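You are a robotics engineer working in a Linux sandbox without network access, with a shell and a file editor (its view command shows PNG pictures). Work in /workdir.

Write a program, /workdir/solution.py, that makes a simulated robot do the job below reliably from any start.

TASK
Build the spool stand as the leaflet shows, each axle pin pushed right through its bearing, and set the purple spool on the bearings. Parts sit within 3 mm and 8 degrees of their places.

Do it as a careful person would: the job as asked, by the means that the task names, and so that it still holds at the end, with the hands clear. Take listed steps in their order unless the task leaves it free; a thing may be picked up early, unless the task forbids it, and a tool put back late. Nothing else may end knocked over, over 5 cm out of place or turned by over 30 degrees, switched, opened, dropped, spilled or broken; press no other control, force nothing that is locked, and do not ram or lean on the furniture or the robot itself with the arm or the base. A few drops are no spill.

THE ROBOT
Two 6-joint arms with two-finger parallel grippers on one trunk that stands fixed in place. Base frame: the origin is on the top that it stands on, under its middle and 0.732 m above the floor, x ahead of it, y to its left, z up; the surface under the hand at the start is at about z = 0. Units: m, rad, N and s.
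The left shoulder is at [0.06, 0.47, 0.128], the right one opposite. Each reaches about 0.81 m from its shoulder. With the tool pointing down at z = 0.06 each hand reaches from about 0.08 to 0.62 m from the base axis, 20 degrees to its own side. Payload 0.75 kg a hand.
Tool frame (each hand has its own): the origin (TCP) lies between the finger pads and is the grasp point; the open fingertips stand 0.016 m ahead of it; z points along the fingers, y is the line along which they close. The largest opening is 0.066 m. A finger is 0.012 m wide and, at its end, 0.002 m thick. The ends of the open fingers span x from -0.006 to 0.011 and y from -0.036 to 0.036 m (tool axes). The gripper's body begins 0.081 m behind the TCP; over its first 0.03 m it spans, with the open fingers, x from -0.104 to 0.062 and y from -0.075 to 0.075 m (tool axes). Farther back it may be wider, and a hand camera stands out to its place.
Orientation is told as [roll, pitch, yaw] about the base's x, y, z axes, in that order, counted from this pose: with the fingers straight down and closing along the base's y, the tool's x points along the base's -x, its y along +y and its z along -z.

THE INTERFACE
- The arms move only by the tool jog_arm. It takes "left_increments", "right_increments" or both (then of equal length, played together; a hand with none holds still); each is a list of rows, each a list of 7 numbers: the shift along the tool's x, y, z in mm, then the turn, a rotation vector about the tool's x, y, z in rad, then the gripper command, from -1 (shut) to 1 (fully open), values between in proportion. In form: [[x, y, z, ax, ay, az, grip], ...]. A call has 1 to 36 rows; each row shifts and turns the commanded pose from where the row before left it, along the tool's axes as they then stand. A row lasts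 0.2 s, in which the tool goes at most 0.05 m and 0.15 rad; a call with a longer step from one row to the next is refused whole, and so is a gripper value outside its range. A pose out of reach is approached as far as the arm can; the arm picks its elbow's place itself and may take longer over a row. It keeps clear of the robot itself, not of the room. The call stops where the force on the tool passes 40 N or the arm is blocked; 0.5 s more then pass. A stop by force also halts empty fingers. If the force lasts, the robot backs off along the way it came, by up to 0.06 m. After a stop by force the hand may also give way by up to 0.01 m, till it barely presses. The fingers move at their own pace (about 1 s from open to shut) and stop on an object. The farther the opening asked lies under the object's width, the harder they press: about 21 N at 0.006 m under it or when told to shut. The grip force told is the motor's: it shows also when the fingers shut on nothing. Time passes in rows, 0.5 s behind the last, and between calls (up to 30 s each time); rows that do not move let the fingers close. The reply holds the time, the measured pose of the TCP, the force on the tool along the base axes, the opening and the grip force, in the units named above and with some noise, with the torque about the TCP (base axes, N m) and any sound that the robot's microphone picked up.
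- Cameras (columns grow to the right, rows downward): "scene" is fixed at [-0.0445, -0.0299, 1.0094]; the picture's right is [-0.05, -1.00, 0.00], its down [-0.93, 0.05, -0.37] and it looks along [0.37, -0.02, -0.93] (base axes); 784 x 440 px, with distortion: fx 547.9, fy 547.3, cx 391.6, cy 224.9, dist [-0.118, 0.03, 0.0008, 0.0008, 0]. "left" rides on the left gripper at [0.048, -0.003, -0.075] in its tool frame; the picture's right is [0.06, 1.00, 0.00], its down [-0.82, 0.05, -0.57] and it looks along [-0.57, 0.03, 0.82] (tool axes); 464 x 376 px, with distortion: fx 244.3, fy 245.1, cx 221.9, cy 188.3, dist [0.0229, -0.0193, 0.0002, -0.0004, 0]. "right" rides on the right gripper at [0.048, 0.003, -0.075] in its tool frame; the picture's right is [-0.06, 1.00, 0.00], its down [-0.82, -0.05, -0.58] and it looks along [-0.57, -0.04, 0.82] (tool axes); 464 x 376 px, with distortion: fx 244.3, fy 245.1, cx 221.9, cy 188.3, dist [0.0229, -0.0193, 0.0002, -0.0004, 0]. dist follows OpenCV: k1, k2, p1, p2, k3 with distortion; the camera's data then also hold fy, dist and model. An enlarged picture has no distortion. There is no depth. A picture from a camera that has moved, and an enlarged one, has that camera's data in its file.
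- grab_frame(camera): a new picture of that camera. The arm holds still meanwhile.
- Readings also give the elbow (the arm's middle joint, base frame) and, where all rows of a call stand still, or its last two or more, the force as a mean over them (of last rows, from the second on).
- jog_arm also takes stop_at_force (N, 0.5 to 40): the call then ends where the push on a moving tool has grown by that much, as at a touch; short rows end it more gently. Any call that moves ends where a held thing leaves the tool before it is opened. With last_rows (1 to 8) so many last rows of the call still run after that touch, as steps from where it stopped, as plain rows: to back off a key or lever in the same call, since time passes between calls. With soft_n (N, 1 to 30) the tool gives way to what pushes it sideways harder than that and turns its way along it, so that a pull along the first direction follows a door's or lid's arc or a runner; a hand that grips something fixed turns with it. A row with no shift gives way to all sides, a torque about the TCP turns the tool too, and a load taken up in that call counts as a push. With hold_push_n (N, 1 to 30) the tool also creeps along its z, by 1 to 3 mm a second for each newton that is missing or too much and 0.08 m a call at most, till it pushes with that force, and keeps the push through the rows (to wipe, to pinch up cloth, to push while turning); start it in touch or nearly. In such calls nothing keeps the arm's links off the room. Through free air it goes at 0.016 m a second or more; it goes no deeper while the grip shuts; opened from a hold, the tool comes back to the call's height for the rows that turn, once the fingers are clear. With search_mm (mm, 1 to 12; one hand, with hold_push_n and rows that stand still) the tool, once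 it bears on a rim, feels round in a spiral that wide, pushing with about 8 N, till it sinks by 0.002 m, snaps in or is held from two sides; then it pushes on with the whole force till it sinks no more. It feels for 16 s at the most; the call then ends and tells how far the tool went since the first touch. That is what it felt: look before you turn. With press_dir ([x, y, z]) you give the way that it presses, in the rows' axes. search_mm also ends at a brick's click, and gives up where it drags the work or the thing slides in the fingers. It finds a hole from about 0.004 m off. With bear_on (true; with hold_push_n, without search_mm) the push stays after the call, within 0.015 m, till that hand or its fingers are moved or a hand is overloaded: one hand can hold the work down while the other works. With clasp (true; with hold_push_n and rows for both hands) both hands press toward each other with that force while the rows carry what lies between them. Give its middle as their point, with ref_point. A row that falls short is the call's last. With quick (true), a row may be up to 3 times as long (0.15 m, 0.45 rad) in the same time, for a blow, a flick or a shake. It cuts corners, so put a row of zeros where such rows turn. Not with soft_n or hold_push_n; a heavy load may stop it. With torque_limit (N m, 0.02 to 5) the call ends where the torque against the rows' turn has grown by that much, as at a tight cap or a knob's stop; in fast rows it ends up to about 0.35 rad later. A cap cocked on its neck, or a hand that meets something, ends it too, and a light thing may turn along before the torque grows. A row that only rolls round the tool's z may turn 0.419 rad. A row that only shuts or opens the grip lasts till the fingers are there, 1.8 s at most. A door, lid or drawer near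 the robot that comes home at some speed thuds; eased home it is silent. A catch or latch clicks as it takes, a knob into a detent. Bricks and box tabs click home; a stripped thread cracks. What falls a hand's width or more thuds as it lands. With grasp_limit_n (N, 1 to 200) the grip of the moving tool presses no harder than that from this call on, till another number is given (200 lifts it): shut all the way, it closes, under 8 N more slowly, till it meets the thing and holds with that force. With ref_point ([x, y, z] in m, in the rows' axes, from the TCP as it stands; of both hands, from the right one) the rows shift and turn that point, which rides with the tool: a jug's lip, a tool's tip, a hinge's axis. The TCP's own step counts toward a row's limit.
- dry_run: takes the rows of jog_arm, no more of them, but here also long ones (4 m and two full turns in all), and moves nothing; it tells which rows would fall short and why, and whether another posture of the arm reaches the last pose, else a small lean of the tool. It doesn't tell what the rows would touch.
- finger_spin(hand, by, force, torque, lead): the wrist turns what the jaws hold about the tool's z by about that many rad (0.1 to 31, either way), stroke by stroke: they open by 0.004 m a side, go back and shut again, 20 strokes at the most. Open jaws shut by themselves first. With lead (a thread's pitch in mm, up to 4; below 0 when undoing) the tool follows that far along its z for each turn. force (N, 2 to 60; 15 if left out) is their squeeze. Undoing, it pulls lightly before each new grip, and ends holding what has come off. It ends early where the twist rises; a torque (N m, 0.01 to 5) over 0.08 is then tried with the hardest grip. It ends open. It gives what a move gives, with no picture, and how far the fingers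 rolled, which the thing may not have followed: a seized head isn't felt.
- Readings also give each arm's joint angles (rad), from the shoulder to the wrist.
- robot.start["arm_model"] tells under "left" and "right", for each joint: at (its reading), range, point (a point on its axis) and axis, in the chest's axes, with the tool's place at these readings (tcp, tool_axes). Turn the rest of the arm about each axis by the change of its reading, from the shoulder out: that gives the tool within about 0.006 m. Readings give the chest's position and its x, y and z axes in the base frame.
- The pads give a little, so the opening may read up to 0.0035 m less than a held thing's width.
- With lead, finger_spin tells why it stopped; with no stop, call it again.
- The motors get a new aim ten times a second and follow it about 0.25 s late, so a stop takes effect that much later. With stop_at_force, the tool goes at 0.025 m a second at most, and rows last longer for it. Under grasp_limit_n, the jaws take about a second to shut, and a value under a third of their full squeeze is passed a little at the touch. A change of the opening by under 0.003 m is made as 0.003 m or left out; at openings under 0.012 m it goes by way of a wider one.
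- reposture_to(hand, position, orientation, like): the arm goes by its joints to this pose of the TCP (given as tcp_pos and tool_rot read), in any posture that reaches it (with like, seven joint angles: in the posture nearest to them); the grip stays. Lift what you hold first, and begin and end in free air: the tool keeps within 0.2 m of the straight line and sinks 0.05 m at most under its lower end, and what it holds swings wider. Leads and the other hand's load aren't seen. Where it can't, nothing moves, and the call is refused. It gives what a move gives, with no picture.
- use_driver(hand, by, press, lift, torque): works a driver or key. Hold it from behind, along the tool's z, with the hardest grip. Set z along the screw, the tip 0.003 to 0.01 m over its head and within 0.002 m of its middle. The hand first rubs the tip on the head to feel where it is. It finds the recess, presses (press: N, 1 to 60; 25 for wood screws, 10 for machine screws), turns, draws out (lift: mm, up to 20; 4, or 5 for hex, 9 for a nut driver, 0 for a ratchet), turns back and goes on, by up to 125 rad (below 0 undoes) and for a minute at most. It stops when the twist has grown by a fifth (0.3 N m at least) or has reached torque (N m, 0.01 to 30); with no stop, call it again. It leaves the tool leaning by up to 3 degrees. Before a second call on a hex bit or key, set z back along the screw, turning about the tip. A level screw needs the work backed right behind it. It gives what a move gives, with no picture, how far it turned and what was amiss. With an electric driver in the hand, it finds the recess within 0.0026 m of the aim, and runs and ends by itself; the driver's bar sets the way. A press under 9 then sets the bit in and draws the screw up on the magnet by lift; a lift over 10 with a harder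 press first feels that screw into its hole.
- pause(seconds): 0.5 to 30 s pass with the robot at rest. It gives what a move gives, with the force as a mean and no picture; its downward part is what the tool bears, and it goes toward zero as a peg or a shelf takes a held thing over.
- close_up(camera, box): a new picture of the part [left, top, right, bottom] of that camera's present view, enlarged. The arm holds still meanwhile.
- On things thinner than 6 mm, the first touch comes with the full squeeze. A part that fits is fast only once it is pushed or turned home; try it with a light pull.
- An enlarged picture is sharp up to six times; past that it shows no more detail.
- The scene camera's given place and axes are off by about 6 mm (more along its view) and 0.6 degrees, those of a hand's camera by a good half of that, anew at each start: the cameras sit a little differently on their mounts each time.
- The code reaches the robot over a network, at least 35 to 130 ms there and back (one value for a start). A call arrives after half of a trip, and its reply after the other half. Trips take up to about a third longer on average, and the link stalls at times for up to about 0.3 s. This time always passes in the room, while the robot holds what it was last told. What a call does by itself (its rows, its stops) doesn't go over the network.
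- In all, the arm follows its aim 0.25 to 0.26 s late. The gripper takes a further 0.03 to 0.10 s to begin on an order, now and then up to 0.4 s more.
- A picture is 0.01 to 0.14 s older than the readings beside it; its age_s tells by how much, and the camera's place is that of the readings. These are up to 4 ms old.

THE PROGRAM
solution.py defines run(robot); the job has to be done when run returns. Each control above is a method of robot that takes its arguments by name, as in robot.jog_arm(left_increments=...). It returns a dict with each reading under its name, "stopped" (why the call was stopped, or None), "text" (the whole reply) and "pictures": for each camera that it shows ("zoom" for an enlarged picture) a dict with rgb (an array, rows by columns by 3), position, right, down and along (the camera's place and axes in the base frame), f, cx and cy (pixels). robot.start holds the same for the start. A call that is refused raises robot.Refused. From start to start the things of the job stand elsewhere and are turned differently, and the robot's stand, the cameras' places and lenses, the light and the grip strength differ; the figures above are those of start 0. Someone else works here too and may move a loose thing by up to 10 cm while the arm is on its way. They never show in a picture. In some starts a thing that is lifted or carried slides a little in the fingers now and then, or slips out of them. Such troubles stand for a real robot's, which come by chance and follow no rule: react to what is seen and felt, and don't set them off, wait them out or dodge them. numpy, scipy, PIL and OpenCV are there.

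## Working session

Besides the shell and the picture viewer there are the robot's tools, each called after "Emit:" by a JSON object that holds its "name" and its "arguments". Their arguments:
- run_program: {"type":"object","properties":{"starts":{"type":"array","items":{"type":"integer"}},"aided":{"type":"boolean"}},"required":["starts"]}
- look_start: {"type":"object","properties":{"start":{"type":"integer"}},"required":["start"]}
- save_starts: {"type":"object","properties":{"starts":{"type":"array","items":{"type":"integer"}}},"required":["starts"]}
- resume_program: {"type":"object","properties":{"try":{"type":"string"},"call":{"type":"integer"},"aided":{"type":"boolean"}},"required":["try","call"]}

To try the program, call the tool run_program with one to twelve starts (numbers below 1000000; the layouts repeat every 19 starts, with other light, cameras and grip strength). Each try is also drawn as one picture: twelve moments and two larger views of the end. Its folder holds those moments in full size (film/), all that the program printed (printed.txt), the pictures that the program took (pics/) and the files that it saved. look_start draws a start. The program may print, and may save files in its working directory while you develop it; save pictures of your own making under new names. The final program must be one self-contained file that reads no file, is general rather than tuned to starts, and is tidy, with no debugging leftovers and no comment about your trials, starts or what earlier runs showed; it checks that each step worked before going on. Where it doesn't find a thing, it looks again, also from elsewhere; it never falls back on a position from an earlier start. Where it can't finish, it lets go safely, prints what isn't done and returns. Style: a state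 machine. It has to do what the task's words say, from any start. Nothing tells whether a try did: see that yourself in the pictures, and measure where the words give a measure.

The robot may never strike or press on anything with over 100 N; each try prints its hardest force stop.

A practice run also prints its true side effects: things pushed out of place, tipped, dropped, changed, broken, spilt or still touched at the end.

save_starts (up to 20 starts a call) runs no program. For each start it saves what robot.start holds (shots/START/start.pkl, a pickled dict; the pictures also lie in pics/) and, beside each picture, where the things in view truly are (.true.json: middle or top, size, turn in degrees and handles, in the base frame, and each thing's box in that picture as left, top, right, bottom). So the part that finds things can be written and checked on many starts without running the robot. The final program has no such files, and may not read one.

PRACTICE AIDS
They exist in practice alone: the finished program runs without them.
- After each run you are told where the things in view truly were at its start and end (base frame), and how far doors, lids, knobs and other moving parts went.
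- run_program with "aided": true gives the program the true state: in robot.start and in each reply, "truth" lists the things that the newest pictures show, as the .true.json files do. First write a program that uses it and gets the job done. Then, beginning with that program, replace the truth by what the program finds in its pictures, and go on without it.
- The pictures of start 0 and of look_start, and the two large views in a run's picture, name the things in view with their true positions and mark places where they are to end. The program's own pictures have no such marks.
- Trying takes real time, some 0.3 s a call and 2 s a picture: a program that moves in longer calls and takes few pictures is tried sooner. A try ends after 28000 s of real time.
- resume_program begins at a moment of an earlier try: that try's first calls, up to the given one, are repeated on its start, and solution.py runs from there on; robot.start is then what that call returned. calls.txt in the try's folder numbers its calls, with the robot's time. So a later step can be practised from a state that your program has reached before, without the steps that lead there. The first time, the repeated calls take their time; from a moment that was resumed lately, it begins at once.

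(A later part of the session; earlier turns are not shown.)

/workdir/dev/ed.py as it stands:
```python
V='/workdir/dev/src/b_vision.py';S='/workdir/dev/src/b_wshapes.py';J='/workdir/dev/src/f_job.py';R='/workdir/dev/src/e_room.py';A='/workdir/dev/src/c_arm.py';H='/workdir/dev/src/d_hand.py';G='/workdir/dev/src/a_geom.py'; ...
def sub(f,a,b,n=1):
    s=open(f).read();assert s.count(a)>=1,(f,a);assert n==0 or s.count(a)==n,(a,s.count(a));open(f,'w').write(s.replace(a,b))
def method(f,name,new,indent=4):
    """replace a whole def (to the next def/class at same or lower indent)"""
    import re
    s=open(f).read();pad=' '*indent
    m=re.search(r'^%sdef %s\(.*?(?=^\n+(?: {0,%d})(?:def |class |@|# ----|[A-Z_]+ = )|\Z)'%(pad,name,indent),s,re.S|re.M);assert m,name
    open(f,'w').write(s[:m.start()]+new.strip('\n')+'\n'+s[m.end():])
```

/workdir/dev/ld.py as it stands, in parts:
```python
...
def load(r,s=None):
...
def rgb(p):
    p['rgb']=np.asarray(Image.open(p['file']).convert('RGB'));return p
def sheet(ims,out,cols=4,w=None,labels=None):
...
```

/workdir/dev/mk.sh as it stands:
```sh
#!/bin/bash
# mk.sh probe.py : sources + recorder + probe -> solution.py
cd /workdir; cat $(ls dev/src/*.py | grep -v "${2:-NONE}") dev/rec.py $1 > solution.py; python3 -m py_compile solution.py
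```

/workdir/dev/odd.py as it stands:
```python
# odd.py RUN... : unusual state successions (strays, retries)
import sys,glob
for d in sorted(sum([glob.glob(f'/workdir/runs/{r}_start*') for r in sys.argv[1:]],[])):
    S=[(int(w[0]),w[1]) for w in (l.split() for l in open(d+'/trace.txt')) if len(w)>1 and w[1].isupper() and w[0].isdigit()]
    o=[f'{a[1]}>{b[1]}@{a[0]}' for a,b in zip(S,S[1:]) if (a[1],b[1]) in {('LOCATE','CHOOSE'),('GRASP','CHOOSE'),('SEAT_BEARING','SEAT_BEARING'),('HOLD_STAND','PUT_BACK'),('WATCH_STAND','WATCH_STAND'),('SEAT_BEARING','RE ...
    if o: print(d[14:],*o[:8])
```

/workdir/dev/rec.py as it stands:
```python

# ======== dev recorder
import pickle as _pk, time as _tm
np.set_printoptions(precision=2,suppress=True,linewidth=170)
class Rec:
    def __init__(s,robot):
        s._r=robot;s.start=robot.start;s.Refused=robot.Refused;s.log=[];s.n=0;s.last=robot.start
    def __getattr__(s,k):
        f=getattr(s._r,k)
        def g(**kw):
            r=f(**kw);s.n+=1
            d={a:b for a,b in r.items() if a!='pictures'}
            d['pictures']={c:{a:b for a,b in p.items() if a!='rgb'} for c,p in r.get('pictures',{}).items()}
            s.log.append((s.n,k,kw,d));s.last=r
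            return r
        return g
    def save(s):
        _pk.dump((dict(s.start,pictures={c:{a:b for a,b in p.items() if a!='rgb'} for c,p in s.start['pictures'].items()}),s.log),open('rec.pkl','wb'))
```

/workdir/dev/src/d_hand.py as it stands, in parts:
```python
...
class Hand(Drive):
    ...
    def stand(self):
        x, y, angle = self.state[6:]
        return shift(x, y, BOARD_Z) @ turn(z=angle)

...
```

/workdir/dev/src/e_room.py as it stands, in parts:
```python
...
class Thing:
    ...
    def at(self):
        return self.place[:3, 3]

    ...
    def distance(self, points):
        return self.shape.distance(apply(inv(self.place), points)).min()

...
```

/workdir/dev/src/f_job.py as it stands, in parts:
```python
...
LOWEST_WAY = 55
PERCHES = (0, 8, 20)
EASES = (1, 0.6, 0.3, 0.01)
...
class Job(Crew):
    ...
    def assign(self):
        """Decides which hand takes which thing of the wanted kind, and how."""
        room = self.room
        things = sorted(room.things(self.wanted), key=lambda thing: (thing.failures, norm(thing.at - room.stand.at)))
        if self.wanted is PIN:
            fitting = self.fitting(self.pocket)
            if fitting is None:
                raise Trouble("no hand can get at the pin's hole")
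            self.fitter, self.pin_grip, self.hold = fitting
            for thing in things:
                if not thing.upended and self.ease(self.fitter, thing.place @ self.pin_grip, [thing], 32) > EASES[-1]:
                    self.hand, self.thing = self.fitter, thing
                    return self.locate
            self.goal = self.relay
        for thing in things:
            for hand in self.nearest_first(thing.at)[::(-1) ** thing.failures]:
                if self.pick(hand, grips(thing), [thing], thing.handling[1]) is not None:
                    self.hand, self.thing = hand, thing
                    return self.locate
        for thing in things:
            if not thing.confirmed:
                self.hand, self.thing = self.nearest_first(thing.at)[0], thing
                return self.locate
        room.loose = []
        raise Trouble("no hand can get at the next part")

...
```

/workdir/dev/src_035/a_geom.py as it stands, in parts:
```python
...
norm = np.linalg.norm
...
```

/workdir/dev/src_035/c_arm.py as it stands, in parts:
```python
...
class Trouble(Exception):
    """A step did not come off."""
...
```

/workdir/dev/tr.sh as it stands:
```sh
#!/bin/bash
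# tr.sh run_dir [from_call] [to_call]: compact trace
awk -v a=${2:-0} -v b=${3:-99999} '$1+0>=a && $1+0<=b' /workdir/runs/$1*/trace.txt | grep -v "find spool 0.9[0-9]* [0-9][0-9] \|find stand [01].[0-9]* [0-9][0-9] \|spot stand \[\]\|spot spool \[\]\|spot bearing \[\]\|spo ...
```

Emit:
{"name": "run_program", "arguments": {"starts": [52,63,64,65,66,67,68,69,70,71,72,73]}}

```text
start 52: the program ran to its end; ended at 688 s after 438 calls; force stops 0; side effects: none; picture: runs/037_start52/film.png
truly, at the start (base frame, m): ball bearing middle [0.384, 0.315, 0.02], turned 0.0 degrees; axle pin middle [0.271, 0.315, 0.017], turned -90.0 degrees; ball bearing middle [0.384, 0.267, 0.02], turned 0.0 degrees; axle pin middle [0.271, 0.263, 0.017], turned -90.0 degrees; ball bearing middle [0.384, 0.219, 0.02], turned 0.0 degrees; axle pin middle [0.271, 0.211, 0.017], turned -90.0 degrees; ball bearing middle [0.384, 0.171, 0.02], turned 0.0 degrees; axle pin middle [0.271, 0.159, 0.017], turned -90.0 degrees; small filament spool middle [0.315, -0.224, 0.079], turned -14.0 degrees; stand base middle [0.315, 0.025, 0.022], turned -90.0 degrees; stand kit board middle [0.325, 0.025, 0.009], turned -90.0 degrees; spool stand leaflet middle [0.592, -0.011, 0.133], turned -89.0 degrees
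truly, at the end (base frame, m): ball bearing middle [0.281, 0.049, 0.026], turned 1.0 degrees; axle pin middle [0.281, 0.056, 0.026], turned 180.0 degrees; ball bearing middle [0.354, 0.048, 0.026], turned 179.0 degrees; axle pin middle [0.354, 0.055, 0.026], turned 180.0 degrees; ball bearing middle [0.281, 0.002, 0.026], turned 0.0 degrees; axle pin middle [0.281, -0.005, 0.026], turned 0.0 degrees; ball bearing middle [0.354, 0.002, 0.026], turned 1.0 degrees; axle pin middle [0.353, -0.005, 0.026], turned 0.0 degrees; small filament spool middle [0.317, 0.023, 0.098], turned -90.0 degrees
INJECTED PIN hold_stand call 236 [251. -42.  68.]
Trouble in hold_stand: injected: the held thing left the tool
The stand is built and the spool is on it.
calls 438

start 63: the program ran to its end; ended at 723 s after 452 calls; force stops 0; side effects: none; picture: runs/037_start63/film.png
truly, at the start (base frame, m): ball bearing middle [0.333, 0.265, 0.02], turned 0.0 degrees; axle pin middle [0.221, 0.265, 0.017], turned -90.0 degrees; ball bearing middle [0.333, 0.217, 0.02], turned 0.0 degrees; axle pin middle [0.221, 0.213, 0.017], turned -90.0 degrees; ball bearing middle [0.333, 0.169, 0.02], turned 0.0 degrees; axle pin middle [0.221, 0.161, 0.017], turned -90.0 degrees; ball bearing middle [0.334, 0.121, 0.02], turned 0.0 degrees; axle pin middle [0.221, 0.109, 0.017], turned -90.0 degrees; small filament spool middle [0.313, -0.169, 0.079], turned 165.0 degrees; stand base middle [0.265, -0.025, 0.022], turned -90.0 degrees; stand kit board middle [0.275, -0.025, 0.009], turned -90.0 degrees; spool stand leaflet middle [0.538, -0.01, 0.133], turned -90.0 degrees
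truly, at the end (base frame, m): ball bearing middle [0.233, -0.004, 0.026], turned -1.0 degrees; axle pin middle [0.233, 0.003, 0.026], turned 178.0 degrees; ball bearing middle [0.306, -0.005, 0.026], turned -2.0 degrees; axle pin middle [0.306, 0.002, 0.026], turned 179.0 degrees; axle pin middle [0.231, -0.057, 0.026], turned -1.0 degrees; ball bearing middle [0.231, -0.05, 0.026], turned 1.0 degrees; axle pin middle [0.304, -0.059, 0.026], turned -1.0 degrees; small filament spool middle [0.269, -0.028, 0.098], turned 89.0 degrees
INJECTED PIN relay call 249 [211. 119.  59.]
Trouble in relay: injected: the held thing left the tool
The stand is built and the spool is on it.
calls 452

start 64: the program ran to its end; ended at 734 s after 453 calls; force stops 0; side effects: none; picture: runs/037_start64/film.png
truly, at the start (base frame, m): ball bearing middle [0.383, 0.315, 0.02], turned 0.0 degrees; axle pin middle [0.271, 0.315, 0.017], turned -90.0 degrees; ball bearing middle [0.383, 0.267, 0.02], turned 0.0 degrees; axle pin middle [0.271, 0.263, 0.017], turned -90.0 degrees; ball bearing middle [0.383, 0.219, 0.02], turned 0.0 degrees; axle pin middle [0.271, 0.211, 0.017], turned -90.0 degrees; ball bearing middle [0.383, 0.171, 0.02], turned 0.0 degrees; axle pin middle [0.271, 0.159, 0.017], turned -90.0 degrees; small filament spool middle [0.428, -0.22, 0.079], turned 1.0 degrees; stand base middle [0.315, 0.025, 0.022], turned -90.0 degrees; stand kit board middle [0.325, 0.025, 0.009], turned -90.0 degrees; spool stand leaflet middle [0.595, 0.012, 0.133], turned -92.0 degrees
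truly, at the end (base frame, m): ball bearing middle [0.282, 0.049, 0.026], turned 0.0 degrees; axle pin middle [0.282, 0.056, 0.026], turned 180.0 degrees; ball bearing middle [0.355, 0.049, 0.026], turned 0.0 degrees; axle pin middle [0.355, 0.056, 0.026], turned 180.0 degrees; axle pin middle [0.281, -0.004, 0.026], turned 0.0 degrees; ball bearing middle [0.354, 0.003, 0.026], turned 179.0 degrees; axle pin middle [0.354, -0.005, 0.026], turned 1.0 degrees; small filament spool middle [0.318, 0.025, 0.098], turned -91.0 degrees
INJECTED PIN hold_stand call 243 [219. -41.  63.]
Trouble in hold_stand: injected: the held thing left the tool
The stand is built and the spool is on it.
calls 453

start 65: the program ran to its end; ended at 1460 s after 1152 calls; force stops 0; side effects: none; picture: runs/037_start65/film.png
truly, at the start (base frame, m): ball bearing middle [0.283, 0.265, 0.02], turned 0.0 degrees; axle pin middle [0.171, 0.265, 0.017], turned -90.0 degrees; ball bearing middle [0.283, 0.217, 0.02], turned 0.0 degrees; axle pin middle [0.171, 0.213, 0.017], turned -90.0 degrees; ball bearing middle [0.283, 0.169, 0.02], turned 0.0 degrees; axle pin middle [0.171, 0.161, 0.017], turned -90.0 degrees; ball bearing middle [0.284, 0.121, 0.02], turned 0.0 degrees; axle pin middle [0.171, 0.109, 0.017], turned -90.0 degrees; small filament spool middle [0.23, -0.191, 0.079], turned 61.0 degrees; stand base middle [0.215, -0.025, 0.022], turned -90.0 degrees; stand kit board middle [0.225, -0.025, 0.009], turned -90.0 degrees; spool stand leaflet middle [0.491, 0.017, 0.133], turned -89.0 degrees
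truly, at the end (base frame, m): ball bearing middle [0.196, 0.005, 0.026], turned 5.0 degrees; axle pin middle [0.171, 0.266, 0.017], turned -90.0 degrees; ball bearing middle [0.271, -0.035, 0.026], turned 5.0 degrees; axle pin middle [0.125, 0.032, 0.017], turned 30.0 degrees; ball bearing middle [0.266, 0.011, 0.026], turned 5.0 degrees; axle pin middle [0.181, -0.033, 0.042], turned 17.0 degrees; ball bearing middle [0.199, -0.042, 0.026], turned 5.0 degrees; axle pin middle [0.272, -0.042, 0.026], turned 5.0 degrees; small filament spool middle [0.245, -0.256, 0.079], turned 90.0 degrees
INJECTED PIN hold_stand call 271 [163. -44.  72.]
Trouble in hold_stand: injected: the held thing left the tool
Trouble in insert_pin: the pin does not find its hole
Trouble in insert_pin: the pin does not find its hole
Trouble in insert_pin: the pin does not find its hole
Trouble in insert_pin: the pin does not find its hole
Trouble in insert_pin: the pin does not find its hole
Trouble in insert_pin: the stand is not to be seen where it was
Not done: 3 pin(s), 1 spool not in place.
calls 1152

start 66: the program ran to its end; ended at 653 s after 409 calls; force stops 0; side effects: none; picture: runs/037_start66/film.png
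truly, at the start (base frame, m): ball bearing middle [0.333, 0.265, 0.02], turned 0.0 degrees; axle pin middle [0.221, 0.265, 0.017], turned -90.0 degrees; ball bearing middle [0.333, 0.217, 0.02], turned 0.0 degrees; axle pin middle [0.221, 0.213, 0.017], turned -90.0 degrees; ball bearing middle [0.333, 0.169, 0.02], turned 0.0 degrees; axle pin middle [0.221, 0.161, 0.017], turned -90.0 degrees; ball bearing middle [0.334, 0.121, 0.02], turned 0.0 degrees; axle pin middle [0.221, 0.109, 0.017], turned -90.0 degrees; small filament spool middle [0.289, -0.156, 0.079], turned 85.0 degrees; stand base middle [0.265, -0.025, 0.022], turned -90.0 degrees; spool stand leaflet middle [0.542, -0.017, 0.133], turned -91.0 degrees; stand kit board middle [0.275, -0.025, 0.009], turned -90.0 degrees
truly, at the end (base frame, m): ball bearing middle [0.231, -0.001, 0.026], turned -1.0 degrees; axle pin middle [0.231, 0.006, 0.026], turned 179.0 degrees; ball bearing middle [0.304, -0.002, 0.026], turned 179.0 degrees; axle pin middle [0.304, 0.005, 0.026], turned 179.0 degrees; ball bearing middle [0.23, -0.048, 0.026], turned -1.0 degrees; axle pin middle [0.23, -0.055, 0.026], turned -1.0 degrees; ball bearing middle [0.303, -0.049, 0.026], turned 0.0 degrees; axle pin middle [0.303, -0.055, 0.026], turned -1.0 degrees; small filament spool middle [0.267, -0.025, 0.098], turned 89.0 degrees
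INJECTED BEARING seat_bearing call 68 [299. -51.  76.]
Trouble in seat_bearing: injected: the held thing left the tool
The stand is built and the spool is on it.
calls 409

start 67: the program ran to its end; ended at 731 s after 460 calls; force stops 0; side effects: none; picture: runs/037_start67/film.png
truly, at the start (base frame, m): ball bearing middle [0.334, 0.315, 0.02], turned 0.0 degrees; axle pin middle [0.221, 0.315, 0.017], turned -90.0 degrees; ball bearing middle [0.334, 0.267, 0.02], turned 0.0 degrees; axle pin middle [0.221, 0.263, 0.017], turned -90.0 degrees; ball bearing middle [0.334, 0.219, 0.02], turned 0.0 degrees; axle pin middle [0.221, 0.211, 0.017], turned -90.0 degrees; ball bearing middle [0.334, 0.171, 0.02], turned 0.0 degrees; axle pin middle [0.221, 0.159, 0.017], turned -90.0 degrees; small filament spool middle [0.274, -0.1, 0.079], turned 104.0 degrees
truly, at the end (base frame, m): ball bearing middle [0.232, 0.046, 0.026], turned 0.0 degrees; axle pin middle [0.232, 0.053, 0.026], turned -180.0 degrees; ball bearing middle [0.304, 0.047, 0.026], turned 0.0 degrees; axle pin middle [0.304, 0.053, 0.026], turned 180.0 degrees; small filament spool middle [0.268, 0.023, 0.098], turned 90.0 degrees
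INJECTED PIN hold_stand call 203 [167. -39.  73.]
Trouble in hold_stand: injected: the held thing left the tool
The stand is built and the spool is on it.
calls 460

start 68: the program ran to its end; ended at 749 s after 470 calls; force stops 0; side effects: none; picture: runs/037_start68/film.png
truly, at the start (base frame, m): ball bearing middle [0.433, 0.265, 0.02], turned 0.0 degrees; axle pin middle [0.321, 0.265, 0.017], turned -90.0 degrees; ball bearing middle [0.433, 0.217, 0.02], turned 0.0 degrees; axle pin middle [0.321, 0.213, 0.017], turned -90.0 degrees; ball bearing middle [0.433, 0.169, 0.02], turned 0.0 degrees; axle pin middle [0.321, 0.161, 0.017], turned -90.0 degrees; ball bearing middle [0.434, 0.121, 0.02], turned 0.0 degrees; axle pin middle [0.321, 0.109, 0.017], turned -90.0 degrees; small filament spool middle [0.477, -0.122, 0.079], turned 174.0 degrees; stand base middle [0.365, -0.025, 0.022], turned -90.0 degrees; stand kit board middle [0.375, -0.025, 0.009], turned -90.0 degrees; spool stand leaflet middle [0.637, -0.024, 0.133], turned -90.0 degrees
truly, at the end (base frame, m): ball bearing middle [0.33, -0.054, 0.026], turned 0.0 degrees; axle pin middle [0.33, -0.001, 0.026], turned 180.0 degrees; axle pin middle [0.403, -0.001, 0.026], turned -180.0 degrees; ball bearing middle [0.33, -0.007, 0.026], turned 0.0 degrees; axle pin middle [0.33, -0.061, 0.026], turned 0.0 degrees; ball bearing middle [0.403, -0.008, 0.026], turned -176.0 degrees; axle pin middle [0.402, -0.061, 0.026], turned 0.0 degrees; small filament spool middle [0.366, -0.03, 0.098], turned -90.0 degrees
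INJECTED PIN relay call 243 [272.  45.  57.]
Trouble in relay: injected: the held thing left the tool
The stand is built and the spool is on it.
calls 470

start 69: the program ran to its end; ended at 763 s after 490 calls; force stops 0; side effects: none; picture: runs/037_start69/film.png
truly, at the start (base frame, m): ball bearing middle [0.284, 0.265, 0.02], turned 0.0 degrees; axle pin middle [0.171, 0.265, 0.017], turned -90.0 degrees; ball bearing middle [0.284, 0.217, 0.02], turned 0.0 degrees; axle pin middle [0.171, 0.213, 0.017], turned -90.0 degrees; ball bearing middle [0.284, 0.169, 0.02], turned 0.0 degrees; axle pin middle [0.171, 0.161, 0.017], turned -90.0 degrees; ball bearing middle [0.284, 0.121, 0.02], turned 0.0 degrees; axle pin middle [0.171, 0.109, 0.017], turned -90.0 degrees; small filament spool middle [0.194, -0.322, 0.079], turned -171.0 degrees; stand base middle [0.215, -0.025, 0.022], turned -90.0 degrees; stand kit board middle [0.225, -0.025, 0.009], turned -90.0 degrees; spool stand leaflet middle [0.498, -0.042, 0.133], turned -89.0 degrees
truly, at the end (base frame, m): ball bearing middle [0.18, -0.046, 0.026], turned 4.0 degrees; axle pin middle [0.179, 0.007, 0.026], turned -179.0 degrees; ball bearing middle [0.179, 0.0, 0.026], turned 2.0 degrees; axle pin middle [0.251, 0.009, 0.026], turned -179.0 degrees; axle pin middle [0.18, -0.053, 0.026], turned -179.0 degrees; ball bearing middle [0.252, 0.002, 0.026], turned 1.0 degrees; axle pin middle [0.253, -0.052, 0.026], turned 1.0 degrees; small filament spool middle [0.216, -0.023, 0.098], turned -89.0 degrees
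INJECTED PIN relay call 247 [159. 124.  60.]
Trouble in relay: injected: the held thing left the tool
The stand is built and the spool is on it.
calls 490

start 70: the program ran to its end; ended at 774 s after 465 calls; force stops 0; side effects: none; picture: runs/037_start70/film.png
truly, at the start (base frame, m): ball bearing middle [0.434, 0.265, 0.02], turned 0.0 degrees; axle pin middle [0.321, 0.265, 0.017], turned -90.0 degrees; ball bearing middle [0.434, 0.217, 0.02], turned 0.0 degrees; axle pin middle [0.321, 0.213, 0.017], turned -90.0 degrees; ball bearing middle [0.434, 0.169, 0.02], turned 0.0 degrees; axle pin middle [0.321, 0.161, 0.017], turned -90.0 degrees; ball bearing middle [0.434, 0.121, 0.02], turned 0.0 degrees; axle pin middle [0.321, 0.109, 0.017], turned -90.0 degrees; small filament spool middle [0.408, -0.193, 0.079], turned -153.0 degrees; stand base middle [0.365, -0.025, 0.022], turned -90.0 degrees; stand kit board middle [0.375, -0.025, 0.009], turned -90.0 degrees; spool stand leaflet middle [0.647, 0.028, 0.133], turned -91.0 degrees
truly, at the end (base frame, m): axle pin middle [0.332, 0.004, 0.026], turned 180.0 degrees; ball bearing middle [0.332, -0.003, 0.026], turned 0.0 degrees; axle pin middle [0.405, 0.004, 0.026], turned 180.0 degrees; ball bearing middle [0.405, -0.003, 0.026], turned 0.0 degrees; axle pin middle [0.332, -0.056, 0.026], turned 0.0 degrees; axle pin middle [0.405, -0.056, 0.026], turned -180.0 degrees; small filament spool middle [0.368, -0.026, 0.098], turned 90.0 degrees
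INJECTED PIN hold_stand call 209 [404. -88.  38.]
Trouble in hold_stand: injected: the held thing left the tool
The stand is built and the spool is on it.
calls 465

start 71: the program ran to its end; ended at 687 s after 436 calls; force stops 0; side effects: none; picture: runs/037_start71/film.png
truly, at the start (base frame, m): ball bearing middle [0.384, 0.315, 0.02], turned 0.0 degrees; axle pin middle [0.271, 0.315, 0.017], turned -90.0 degrees; ball bearing middle [0.384, 0.267, 0.02], turned 0.0 degrees; axle pin middle [0.271, 0.263, 0.017], turned -90.0 degrees; ball bearing middle [0.384, 0.219, 0.02], turned 0.0 degrees; axle pin middle [0.271, 0.211, 0.017], turned -90.0 degrees; ball bearing middle [0.384, 0.171, 0.02], turned 0.0 degrees; axle pin middle [0.271, 0.159, 0.017], turned -90.0 degrees; small filament spool middle [0.315, -0.224, 0.079], turned -14.0 degrees
truly, at the end (base frame, m): ball bearing middle [0.352, 0.048, 0.026], turned -1.0 degrees; axle pin middle [0.279, 0.056, 0.026], turned 179.0 degrees; ball bearing middle [0.278, 0.002, 0.026], turned -1.0 degrees; axle pin middle [0.352, 0.055, 0.026], turned 179.0 degrees; axle pin middle [0.278, -0.005, 0.026], turned -1.0 degrees; ball bearing middle [0.279, 0.049, 0.026], turned -177.0 degrees; axle pin middle [0.351, -0.006, 0.026], turned -1.0 degrees; small filament spool middle [0.315, 0.025, 0.098], turned -91.0 degrees
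INJECTED PIN grasp call 174 [212.  10.  40.]
Trouble in grasp: injected: the held thing left the tool
The stand is built and the spool is on it.
calls 436

start 72: the program ran to its end; ended at 795 s after 507 calls; force stops 0; side effects: none; picture: runs/037_start72/film.png
truly, at the start (base frame, m): ball bearing middle [0.334, 0.265, 0.02], turned 0.0 degrees; axle pin middle [0.221, 0.265, 0.017], turned -90.0 degrees; ball bearing middle [0.334, 0.217, 0.02], turned 0.0 degrees; axle pin middle [0.221, 0.213, 0.017], turned -90.0 degrees; ball bearing middle [0.334, 0.169, 0.02], turned 0.0 degrees; axle pin middle [0.221, 0.161, 0.017], turned -90.0 degrees; ball bearing middle [0.334, 0.121, 0.02], turned 0.0 degrees; axle pin middle [0.221, 0.109, 0.017], turned -90.0 degrees; small filament spool middle [0.265, -0.232, 0.079], turned -21.0 degrees; stand base middle [0.265, -0.025, 0.022], turned -90.0 degrees; stand kit board middle [0.275, -0.025, 0.009], turned -90.0 degrees; spool stand leaflet middle [0.54, -0.043, 0.133], turned -91.0 degrees
truly, at the end (base frame, m): ball bearing middle [0.303, 0.0, 0.026], turned 0.0 degrees; axle pin middle [0.23, 0.007, 0.026], turned -180.0 degrees; ball bearing middle [0.23, -0.047, 0.026], turned 0.0 degrees; axle pin middle [0.303, 0.007, 0.026], turned -180.0 degrees; axle pin middle [0.23, -0.054, 0.026], turned 0.0 degrees; ball bearing middle [0.23, 0.0, 0.026], turned 0.0 degrees; axle pin middle [0.303, -0.054, 0.026], turned 0.0 degrees; small filament spool middle [0.267, -0.023, 0.098], turned -90.0 degrees
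INJECTED BEARING seat_bearing call 81 [323. -14.  79.]
Trouble in seat_bearing: injected: the held thing left the tool
The stand is built and the spool is on it.
calls 507

start 73: the program ran to its end; ended at 802 s after 486 calls; force stops 0; side effects: none; picture: runs/037_start73/film.png
truly, at the start (base frame, m): ball bearing middle [0.434, 0.315, 0.02], turned 0.0 degrees; axle pin middle [0.321, 0.315, 0.017], turned -90.0 degrees; ball bearing middle [0.434, 0.267, 0.02], turned 0.0 degrees; axle pin middle [0.321, 0.263, 0.017], turned -90.0 degrees; ball bearing middle [0.434, 0.219, 0.02], turned 0.0 degrees; axle pin middle [0.321, 0.211, 0.017], turned -90.0 degrees; ball bearing middle [0.434, 0.171, 0.02], turned 0.0 degrees; axle pin middle [0.321, 0.159, 0.017], turned -90.0 degrees; small filament spool middle [0.378, -0.242, 0.079], turned -161.0 degrees; stand base middle [0.365, 0.025, 0.022], turned -90.0 degrees; stand kit board middle [0.375, 0.025, 0.009], turned -90.0 degrees; spool stand leaflet middle [0.635, 0.041, 0.133], turned -90.0 degrees
truly, at the end (base frame, m): ball bearing middle [0.33, 0.049, 0.026], turned 2.0 degrees; axle pin middle [0.33, 0.055, 0.026], turned -179.0 degrees; axle pin middle [0.403, 0.057, 0.026], turned -179.0 degrees; ball bearing middle [0.403, 0.05, 0.026], turned 179.0 degrees; ball bearing middle [0.331, 0.002, 0.026], turned 3.0 degrees; small filament spool middle [0.367, 0.024, 0.098], turned 91.0 degrees
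INJECTED PIN grasp call 179 [265. 179.  35.]
Trouble in grasp: injected: the held thing left the tool
The stand is built and the spool is on it.
calls 486
```

```bash
cd /workdir; export OMP_NUM_THREADS=1; dev/tr.sh 037_start65 262 372 | grep -v "find pin\|settle\|find stand" | cut -c1-150 | head -70; python dev/odd.py 037
```

```text
263 spot pin [(121, 27, 17, 30)]
263 GRASP right t 
267 grip 0 -> 14.0
268 go [-1.7 0.3 0.3 0 0.1 0 ] w 14.0 [1.1 2.7 -1.1]
268 HOLD_STAND right t 413.9
271 !! Trouble('injected: the held thing left the tool')
271 RECOVER right t 417.6
272 grip 0 -> 0.0
273 grip 14 -> 14.0
274 go [-1.9 0.7 -17.8 -2.2 0.2 0 ] w 14.0 [0.2 0 -0.8]
274 SURVEY right t 420.9
279 find spool 1.0 46 at [244.3 -257.3 79 0.1 -0 -0.3] moved [-0.2 -0.6 -0 0.1 -0 -0.3]
280 find spool 1.0 46 at [244.3 -257.3 79 0.1 -0 -0.4] moved [-0 -0.7 -0 0.1 -0 -0.4]
280 SEARCH right t 
281 spot pin [(170, -45, 17, 15), (255, -70, 23, 'up'), (172, 264, 17, -90), (172, 211, 17, -90)]
282 find spool 1.0 46 at [244.3 -257.2 79 0.1 -0 -0.3] moved [-0.3 -0.6 -0 0.1 -0 -0.3]
282 LOCATE left t 
286 spot pin [(172, 209, 17, -90)]
286 GRASP left t 
291 grip 0 -> 14.0
292 go [-1.5 0.9 -0.8 0.2 0 -0.1] w 14.0 [2.4 -3.8 -2.1]
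292 RELAY left t 448.6
295 go [-1 0.7 -1.7 0.1 0.1 -0.1] w 14.0 [-0.7 8 -2 ]
296 grip 32 -> 32.0
298 find spool 1.0 46 at [244.3 -257.2 79 0.1 -0 -0.3] moved [-0.2 -0.7 -0 0.1 -0 -0.3]
298 LOCATE right t 
303 spot pin [(122, 27, 17, 30)]
303 GRASP right t 
306 grip 0 -> 14.0
307 go [-0.1 -0.1 -0.5 0.2 -0.1 0.1] w 14.0 [-0.6 -5.8 -2.9]
307 HOLD_STAND right t 479.0
314 go [-1.4 0.9 -2.3 0.4 0.4 -0.1] w 0.0 [-2 3.5 -0.4]
315 bear [-0.4 1.6 12.5] [0.62, 0.85, 12.46] [181.9 9.9 16.1]
315 INSERT_PIN right t 495.2
319 pin in hand [-0.1 -10.1 -3.4] tip at hole [-3.3 -12 0.4] [-0.3 -0.4 -0.2]
324 pin in hand [-0.2 -10.1 -3.4] tip at hole [-12.5 -2.9 -0 ] [-0.2 -0.4 -0.2]
330 pin in hand [-0.2 -10.1 -3.4] tip at hole [2.5 -2.2 0.2] [-0.2 -0.4 -0.3]
337 pin in hand [-0.2 -10.1 -3.5] tip at hole [-0.5 -1.5 -0.5] [0.4 -0.3 -0.2]
338 go [0.4 2.9 1.6 0.7 -0.2 -0.2] w 14.0 [2.3 0.9 1.1]
343 pin in hand [-0.2 -10.2 -3.6] tip at hole [0.7 0.3 -1.3] [-0.5 0.2 0.2]
349 pin in hand [-0.2 -10.1 -3.5] tip at hole [1.7 -0.9 2.6] [-0.1 -0 -0.4]
355 pin in hand [-0.2 -10.1 -3.4] tip at hole [-0.3 -2 0.7] [-0.2 -0.1 -0.1]
356 go [0.6 3.1 1.3 0.7 -0.3 0 ] w 14.0 [1.1 0.9 0.4]
361 pin in hand [-0.2 -10.1 -3.6] tip at hole [8.3 0.1 -1.1] [-1.2 0.2 -0.2]
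367 pin in hand [-0.2 -10.1 -3.4] tip at hole [-12 -1.5 -0.1] [0.8 0.3 0.2]
371 pin in hand [-0.2 -10.1 -3.4] tip at hole [2.3 -2.4 -1.1] [0.2 -0.3 0.2]
037_start52 LOCATE>CHOOSE@200 HOLD_STAND>RECOVER@233 LOCATE>CHOOSE@296
037_start63 LOCATE>CHOOSE@60 RELAY>RECOVER@246
037_start64 LOCATE>CHOOSE@150 HOLD_STAND>RECOVER@240
037_start65 LOCATE>CHOOSE@66 HOLD_STAND>RECOVER@268 INSERT_PIN>RECOVER@315 HOLD_STAND>PUT_BACK@452 INSERT_PIN>RECOVER@482 INSERT_PIN>RECOVER@619 HOLD_STAND>PUT_BACK@733 INSERT_PIN>RECOVER@763
037_start66 SEAT_BEARING>RECOVER@65
037_start67 LOCATE>CHOOSE@143 HOLD_STAND>RECOVER@200
037_start68 LOCATE>CHOOSE@111 RELAY>RECOVER@240
037_start69 LOCATE>CHOOSE@41 LOCATE>CHOOSE@153 RELAY>RECOVER@244
037_start70 LOCATE>CHOOSE@92 LOCATE>CHOOSE@123 HOLD_STAND>RECOVER@206
037_start71 LOCATE>CHOOSE@146 GRASP>RECOVER@167
037_start72 SEAT_BEARING>RECOVER@78 SEAT_BEARING>RELAY@182 LOCATE>CHOOSE@352 LOCATE>CHOOSE@407
037_start73 LOCATE>CHOOSE@41 LOCATE>CHOOSE@147 LOCATE>CHOOSE@163 GRASP>RECOVER@172 LOCATE>CHOOSE@190 LOCATE>CHOOSE@262 LOCATE>CHOOSE@336 LOCATE>CHOOSE@393
```

```bash
cd /workdir; export OMP_NUM_THREADS=1; python - <<'E'
import sys;sys.path.insert(0,'dev')
from ld import *
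st,log,P=load(37,65)
g=lambda c:rgb([p for p in P if p['call']==c][0])['rgb']
print([(p['call'],p['camera']) for p in P if 275<p['call']<330])
sheet([g(281)[150:400,250:560],g(312),g(318),g(323)],'/tmp/a.png',4,420,[281,312,318,323])
E
```

```text
[(279, 'scene'), (280, 'scene'), (281, 'scene'), (282, 'scene'), (285, 'left'), (286, 'left'), (298, 'scene'), (302, 'right'), (303, 'right'), (311, 'left'), (318, 'right'), (319, 'right'), (323, 'right'), (324, 'right'), (329, 'right')]Traceback (most recent call last):
  File "<stdin>", line 6, in <module>
  File "<stdin>", line 4, in <lambda>
IndexError: list index out of range
```

View /tmp/a.png

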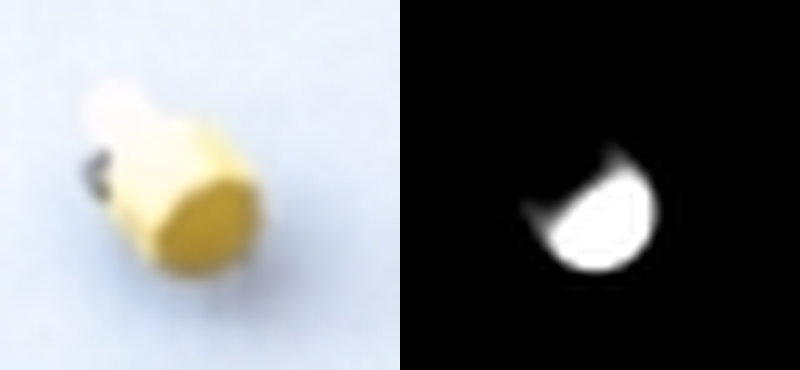

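```bash
cd /workdir; export OMP_NUM_THREADS=1; python - <<'E'
import sys;sys.path.insert(0,'dev')
from ld import *
st,log,P=load(37,65)
g=lambda c:rgb([p for p in P if p['call']==c][0])['rgb']
sheet([g(281)[150:400,250:560],g(311),g(318),g(323)],'/tmp/a.png',4,420,[281,311,318,323])
E
dev/tr.sh 037_start65 311 345 | grep "find stand" | cut -c1-150
```

```text
311 find stand 0.78 569 at [215 -31.2 9 -0.4 -0.1 -1.8] moved [-2.4 -3.1 0 -0.4 -0.1 -0.2]
319 find stand 0.89 261 at [217.4 -29.5 9.1 -0 0.1 -1.6] moved [2.4 1.4 0.1 -0 0.1 0.3]
324 find stand 0.57 329 at [229.3 -29.9 8.7 -0.2 0.1 -1.6] moved [12 -0.1 -0.3 -0.2 0.1 0 ]
330 find stand 0.61 419 at [227.1 -29.6 8.7 -0.1 -0 -1.6] moved [-2.2 0.1 -0.3 -0.1 -0 -0 ]
337 find stand 0.59 398 at [227.5 -30 9 -0.2 -0 -1.6] moved [0.4 -0.4 0 -0.2 -0 0 ]
343 find stand 0.65 374 at [227.1 -29.3 9.2 -0.7 0.1 -1.5] moved [-0.5 0.6 0.2 -0.7 0.1 0.1]
```

View /tmp/a.png

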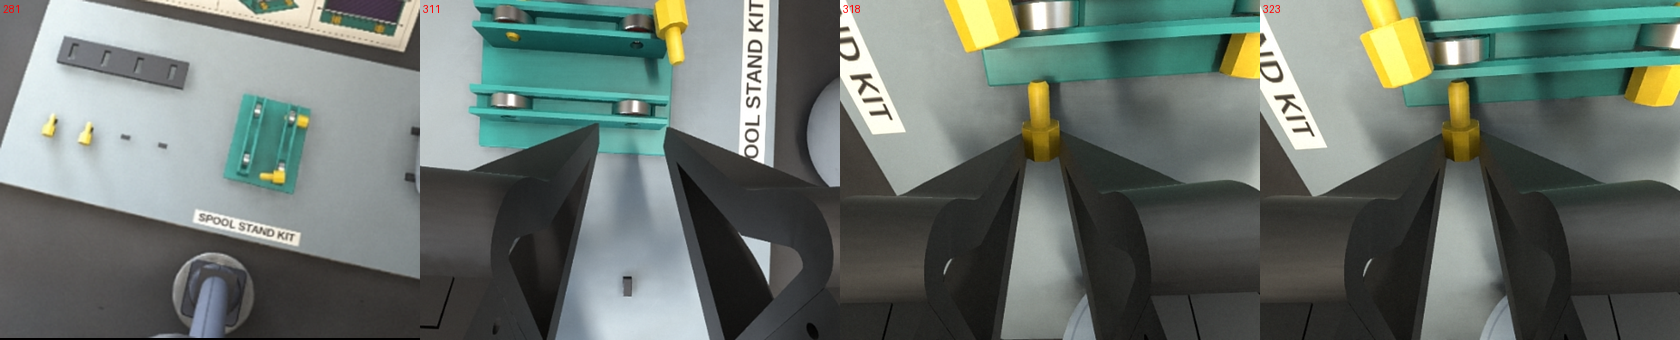

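```bash
cd /workdir; export OMP_NUM_THREADS=1; cat dev/res.sh; cat > /tmp/e.py <<'E'
import sys;sys.path.insert(0,'/workdir/dev')
from ed import *
sub(J,'''        """Decides which hand takes which thing of the wanted kind, and how."""
        room = self.room
        things = sorted(room.things(self.wanted), key=lambda thing: (thing.failures, norm(thing.at - room.stand.at)))
''','''        """Decides which hand takes which thing of the wanted kind, and how; one that is in the way at the stand goes first."""
        room = self.room
        things = sorted(room.things(self.wanted), key=lambda thing: (thing.failures, norm(thing.at - room.stand.at)))
        things = [thing for thing in things if room.stand.distance(thing.at[None]) < 20 and thing.failures < 2] or things
''')
sub(J,'''        room.loose = []
        raise Trouble("no hand can get at the next part")''','''        for thing in things:
            thing.failures, thing.confirmed = thing.failures + 1, False
        raise Trouble("no hand can get at the next part")''')
sub(J,'PERCHES = (0, 8, 20)','PERCHES = (0, 8, 22)')
E
python /tmp/e.py; dev/res.sh 037_start65 274
```

```text
#!/bin/bash
# res.sh RUN_startS call ['extra python (indented 4)'] : build a solution that resumes from a checkpoint
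cd /workdir; cat dev/dbg.py > /tmp/res.py; cat >> /tmp/res.py <<X
def main(robot):
    Job.MOST_TROUBLES=4;job,state=restore(robot,'$1',$2)
$3
    job.run(state)
X
dev/mk.sh /tmp/res.py
```

Emit:
{"name": "resume_program", "arguments": {"try": "037_start65", "call": 274}}

```text
start 65: the program ran to its end; ended at 473 s after 42 calls; force stops 0; side effects: none; picture: runs/038_start65/film.png
truly, at the start (base frame, m): ball bearing middle [0.283, 0.265, 0.02], turned 0.0 degrees; axle pin middle [0.171, 0.265, 0.017], turned -90.0 degrees; ball bearing middle [0.283, 0.217, 0.02], turned 0.0 degrees; axle pin middle [0.171, 0.213, 0.017], turned -90.0 degrees; ball bearing middle [0.283, 0.169, 0.02], turned 0.0 degrees; axle pin middle [0.171, 0.161, 0.017], turned -90.0 degrees; ball bearing middle [0.284, 0.121, 0.02], turned 0.0 degrees; axle pin middle [0.171, 0.109, 0.017], turned -90.0 degrees; small filament spool middle [0.23, -0.191, 0.079], turned 61.0 degrees; stand base middle [0.215, -0.025, 0.022], turned -90.0 degrees; stand kit board middle [0.225, -0.025, 0.009], turned -90.0 degrees; spool stand leaflet middle [0.491, 0.017, 0.133], turned -89.0 degrees
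truly, at the end (base frame, m): ball bearing middle [0.181, -0.004, 0.026], turned -1.0 degrees; axle pin middle [0.171, 0.266, 0.017], turned -90.0 degrees; ball bearing middle [0.252, -0.052, 0.026], turned -1.0 degrees; axle pin middle [0.171, 0.214, 0.017], turned -90.0 degrees; ball bearing middle [0.252, -0.005, 0.026], turned -1.0 degrees; axle pin middle [0.162, -0.041, 0.042], turned 11.0 degrees; ball bearing middle [0.179, -0.051, 0.026], turned -1.0 degrees; axle pin middle [0.252, -0.059, 0.026], turned -1.0 degrees; small filament spool middle [0.245, -0.256, 0.079], turned 90.0 degrees
Trouble in assign: no hand can get at the pin's hole
Trouble in assign: no hand can get at the pin's hole
Trouble in assign: no hand can get at the pin's hole
Trouble in assign: no hand can get at the pin's hole
Trouble in assign: no hand can get at the pin's hole
Not done: 3 pin(s), 1 spool not in place.
calls 316
```

```bash
cd /workdir; export OMP_NUM_THREADS=1; cat > /tmp/e.py <<'E'
import sys;sys.path.insert(0,'/workdir/dev')
from ed import *
sub(J,'''            fitting = self.fitting(self.pocket)
            if fitting is None:
''','''            fitting = self.fitting(self.pocket)
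            if fitting is None:
                things, fitting = things[:1], self.fitting(self.pocket, things[0])
            if fitting is None:
''')
E
python /tmp/e.py; dev/res.sh 037_start65 274
```

```text
(no output)
```

Emit:
{"name": "resume_program", "arguments": {"try": "037_start65", "call": 274}}

```text
start 65: the program ran to its end; ended at 791 s after 221 calls; force stops 0; side effects: none; picture: runs/039_start65/film.png
truly, at the start (base frame, m): ball bearing middle [0.283, 0.265, 0.02], turned 0.0 degrees; axle pin middle [0.171, 0.265, 0.017], turned -90.0 degrees; ball bearing middle [0.283, 0.217, 0.02], turned 0.0 degrees; axle pin middle [0.171, 0.213, 0.017], turned -90.0 degrees; ball bearing middle [0.283, 0.169, 0.02], turned 0.0 degrees; axle pin middle [0.171, 0.161, 0.017], turned -90.0 degrees; ball bearing middle [0.284, 0.121, 0.02], turned 0.0 degrees; axle pin middle [0.171, 0.109, 0.017], turned -90.0 degrees; small filament spool middle [0.23, -0.191, 0.079], turned 61.0 degrees; stand base middle [0.215, -0.025, 0.022], turned -90.0 degrees; stand kit board middle [0.225, -0.025, 0.009], turned -90.0 degrees; spool stand leaflet middle [0.491, 0.017, 0.133], turned -89.0 degrees
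truly, at the end (base frame, m): ball bearing middle [0.181, -0.003, 0.026], turned 179.0 degrees; axle pin middle [0.182, 0.004, 0.026], turned 178.0 degrees; axle pin middle [0.254, 0.001, 0.026], turned 178.0 degrees; ball bearing middle [0.254, -0.005, 0.026], turned -2.0 degrees; axle pin middle [0.18, -0.057, 0.026], turned -2.0 degrees; ball bearing middle [0.18, -0.05, 0.026], turned -1.0 degrees; axle pin middle [0.253, -0.059, 0.026], turned -2.0 degrees; small filament spool middle [0.217, -0.027, 0.098], turned 88.0 degrees
The stand is built and the spool is on it.
calls 495
```

```bash
cd /workdir; dev/mk.sh dev/dbg.py
```

```text
(no output)
```

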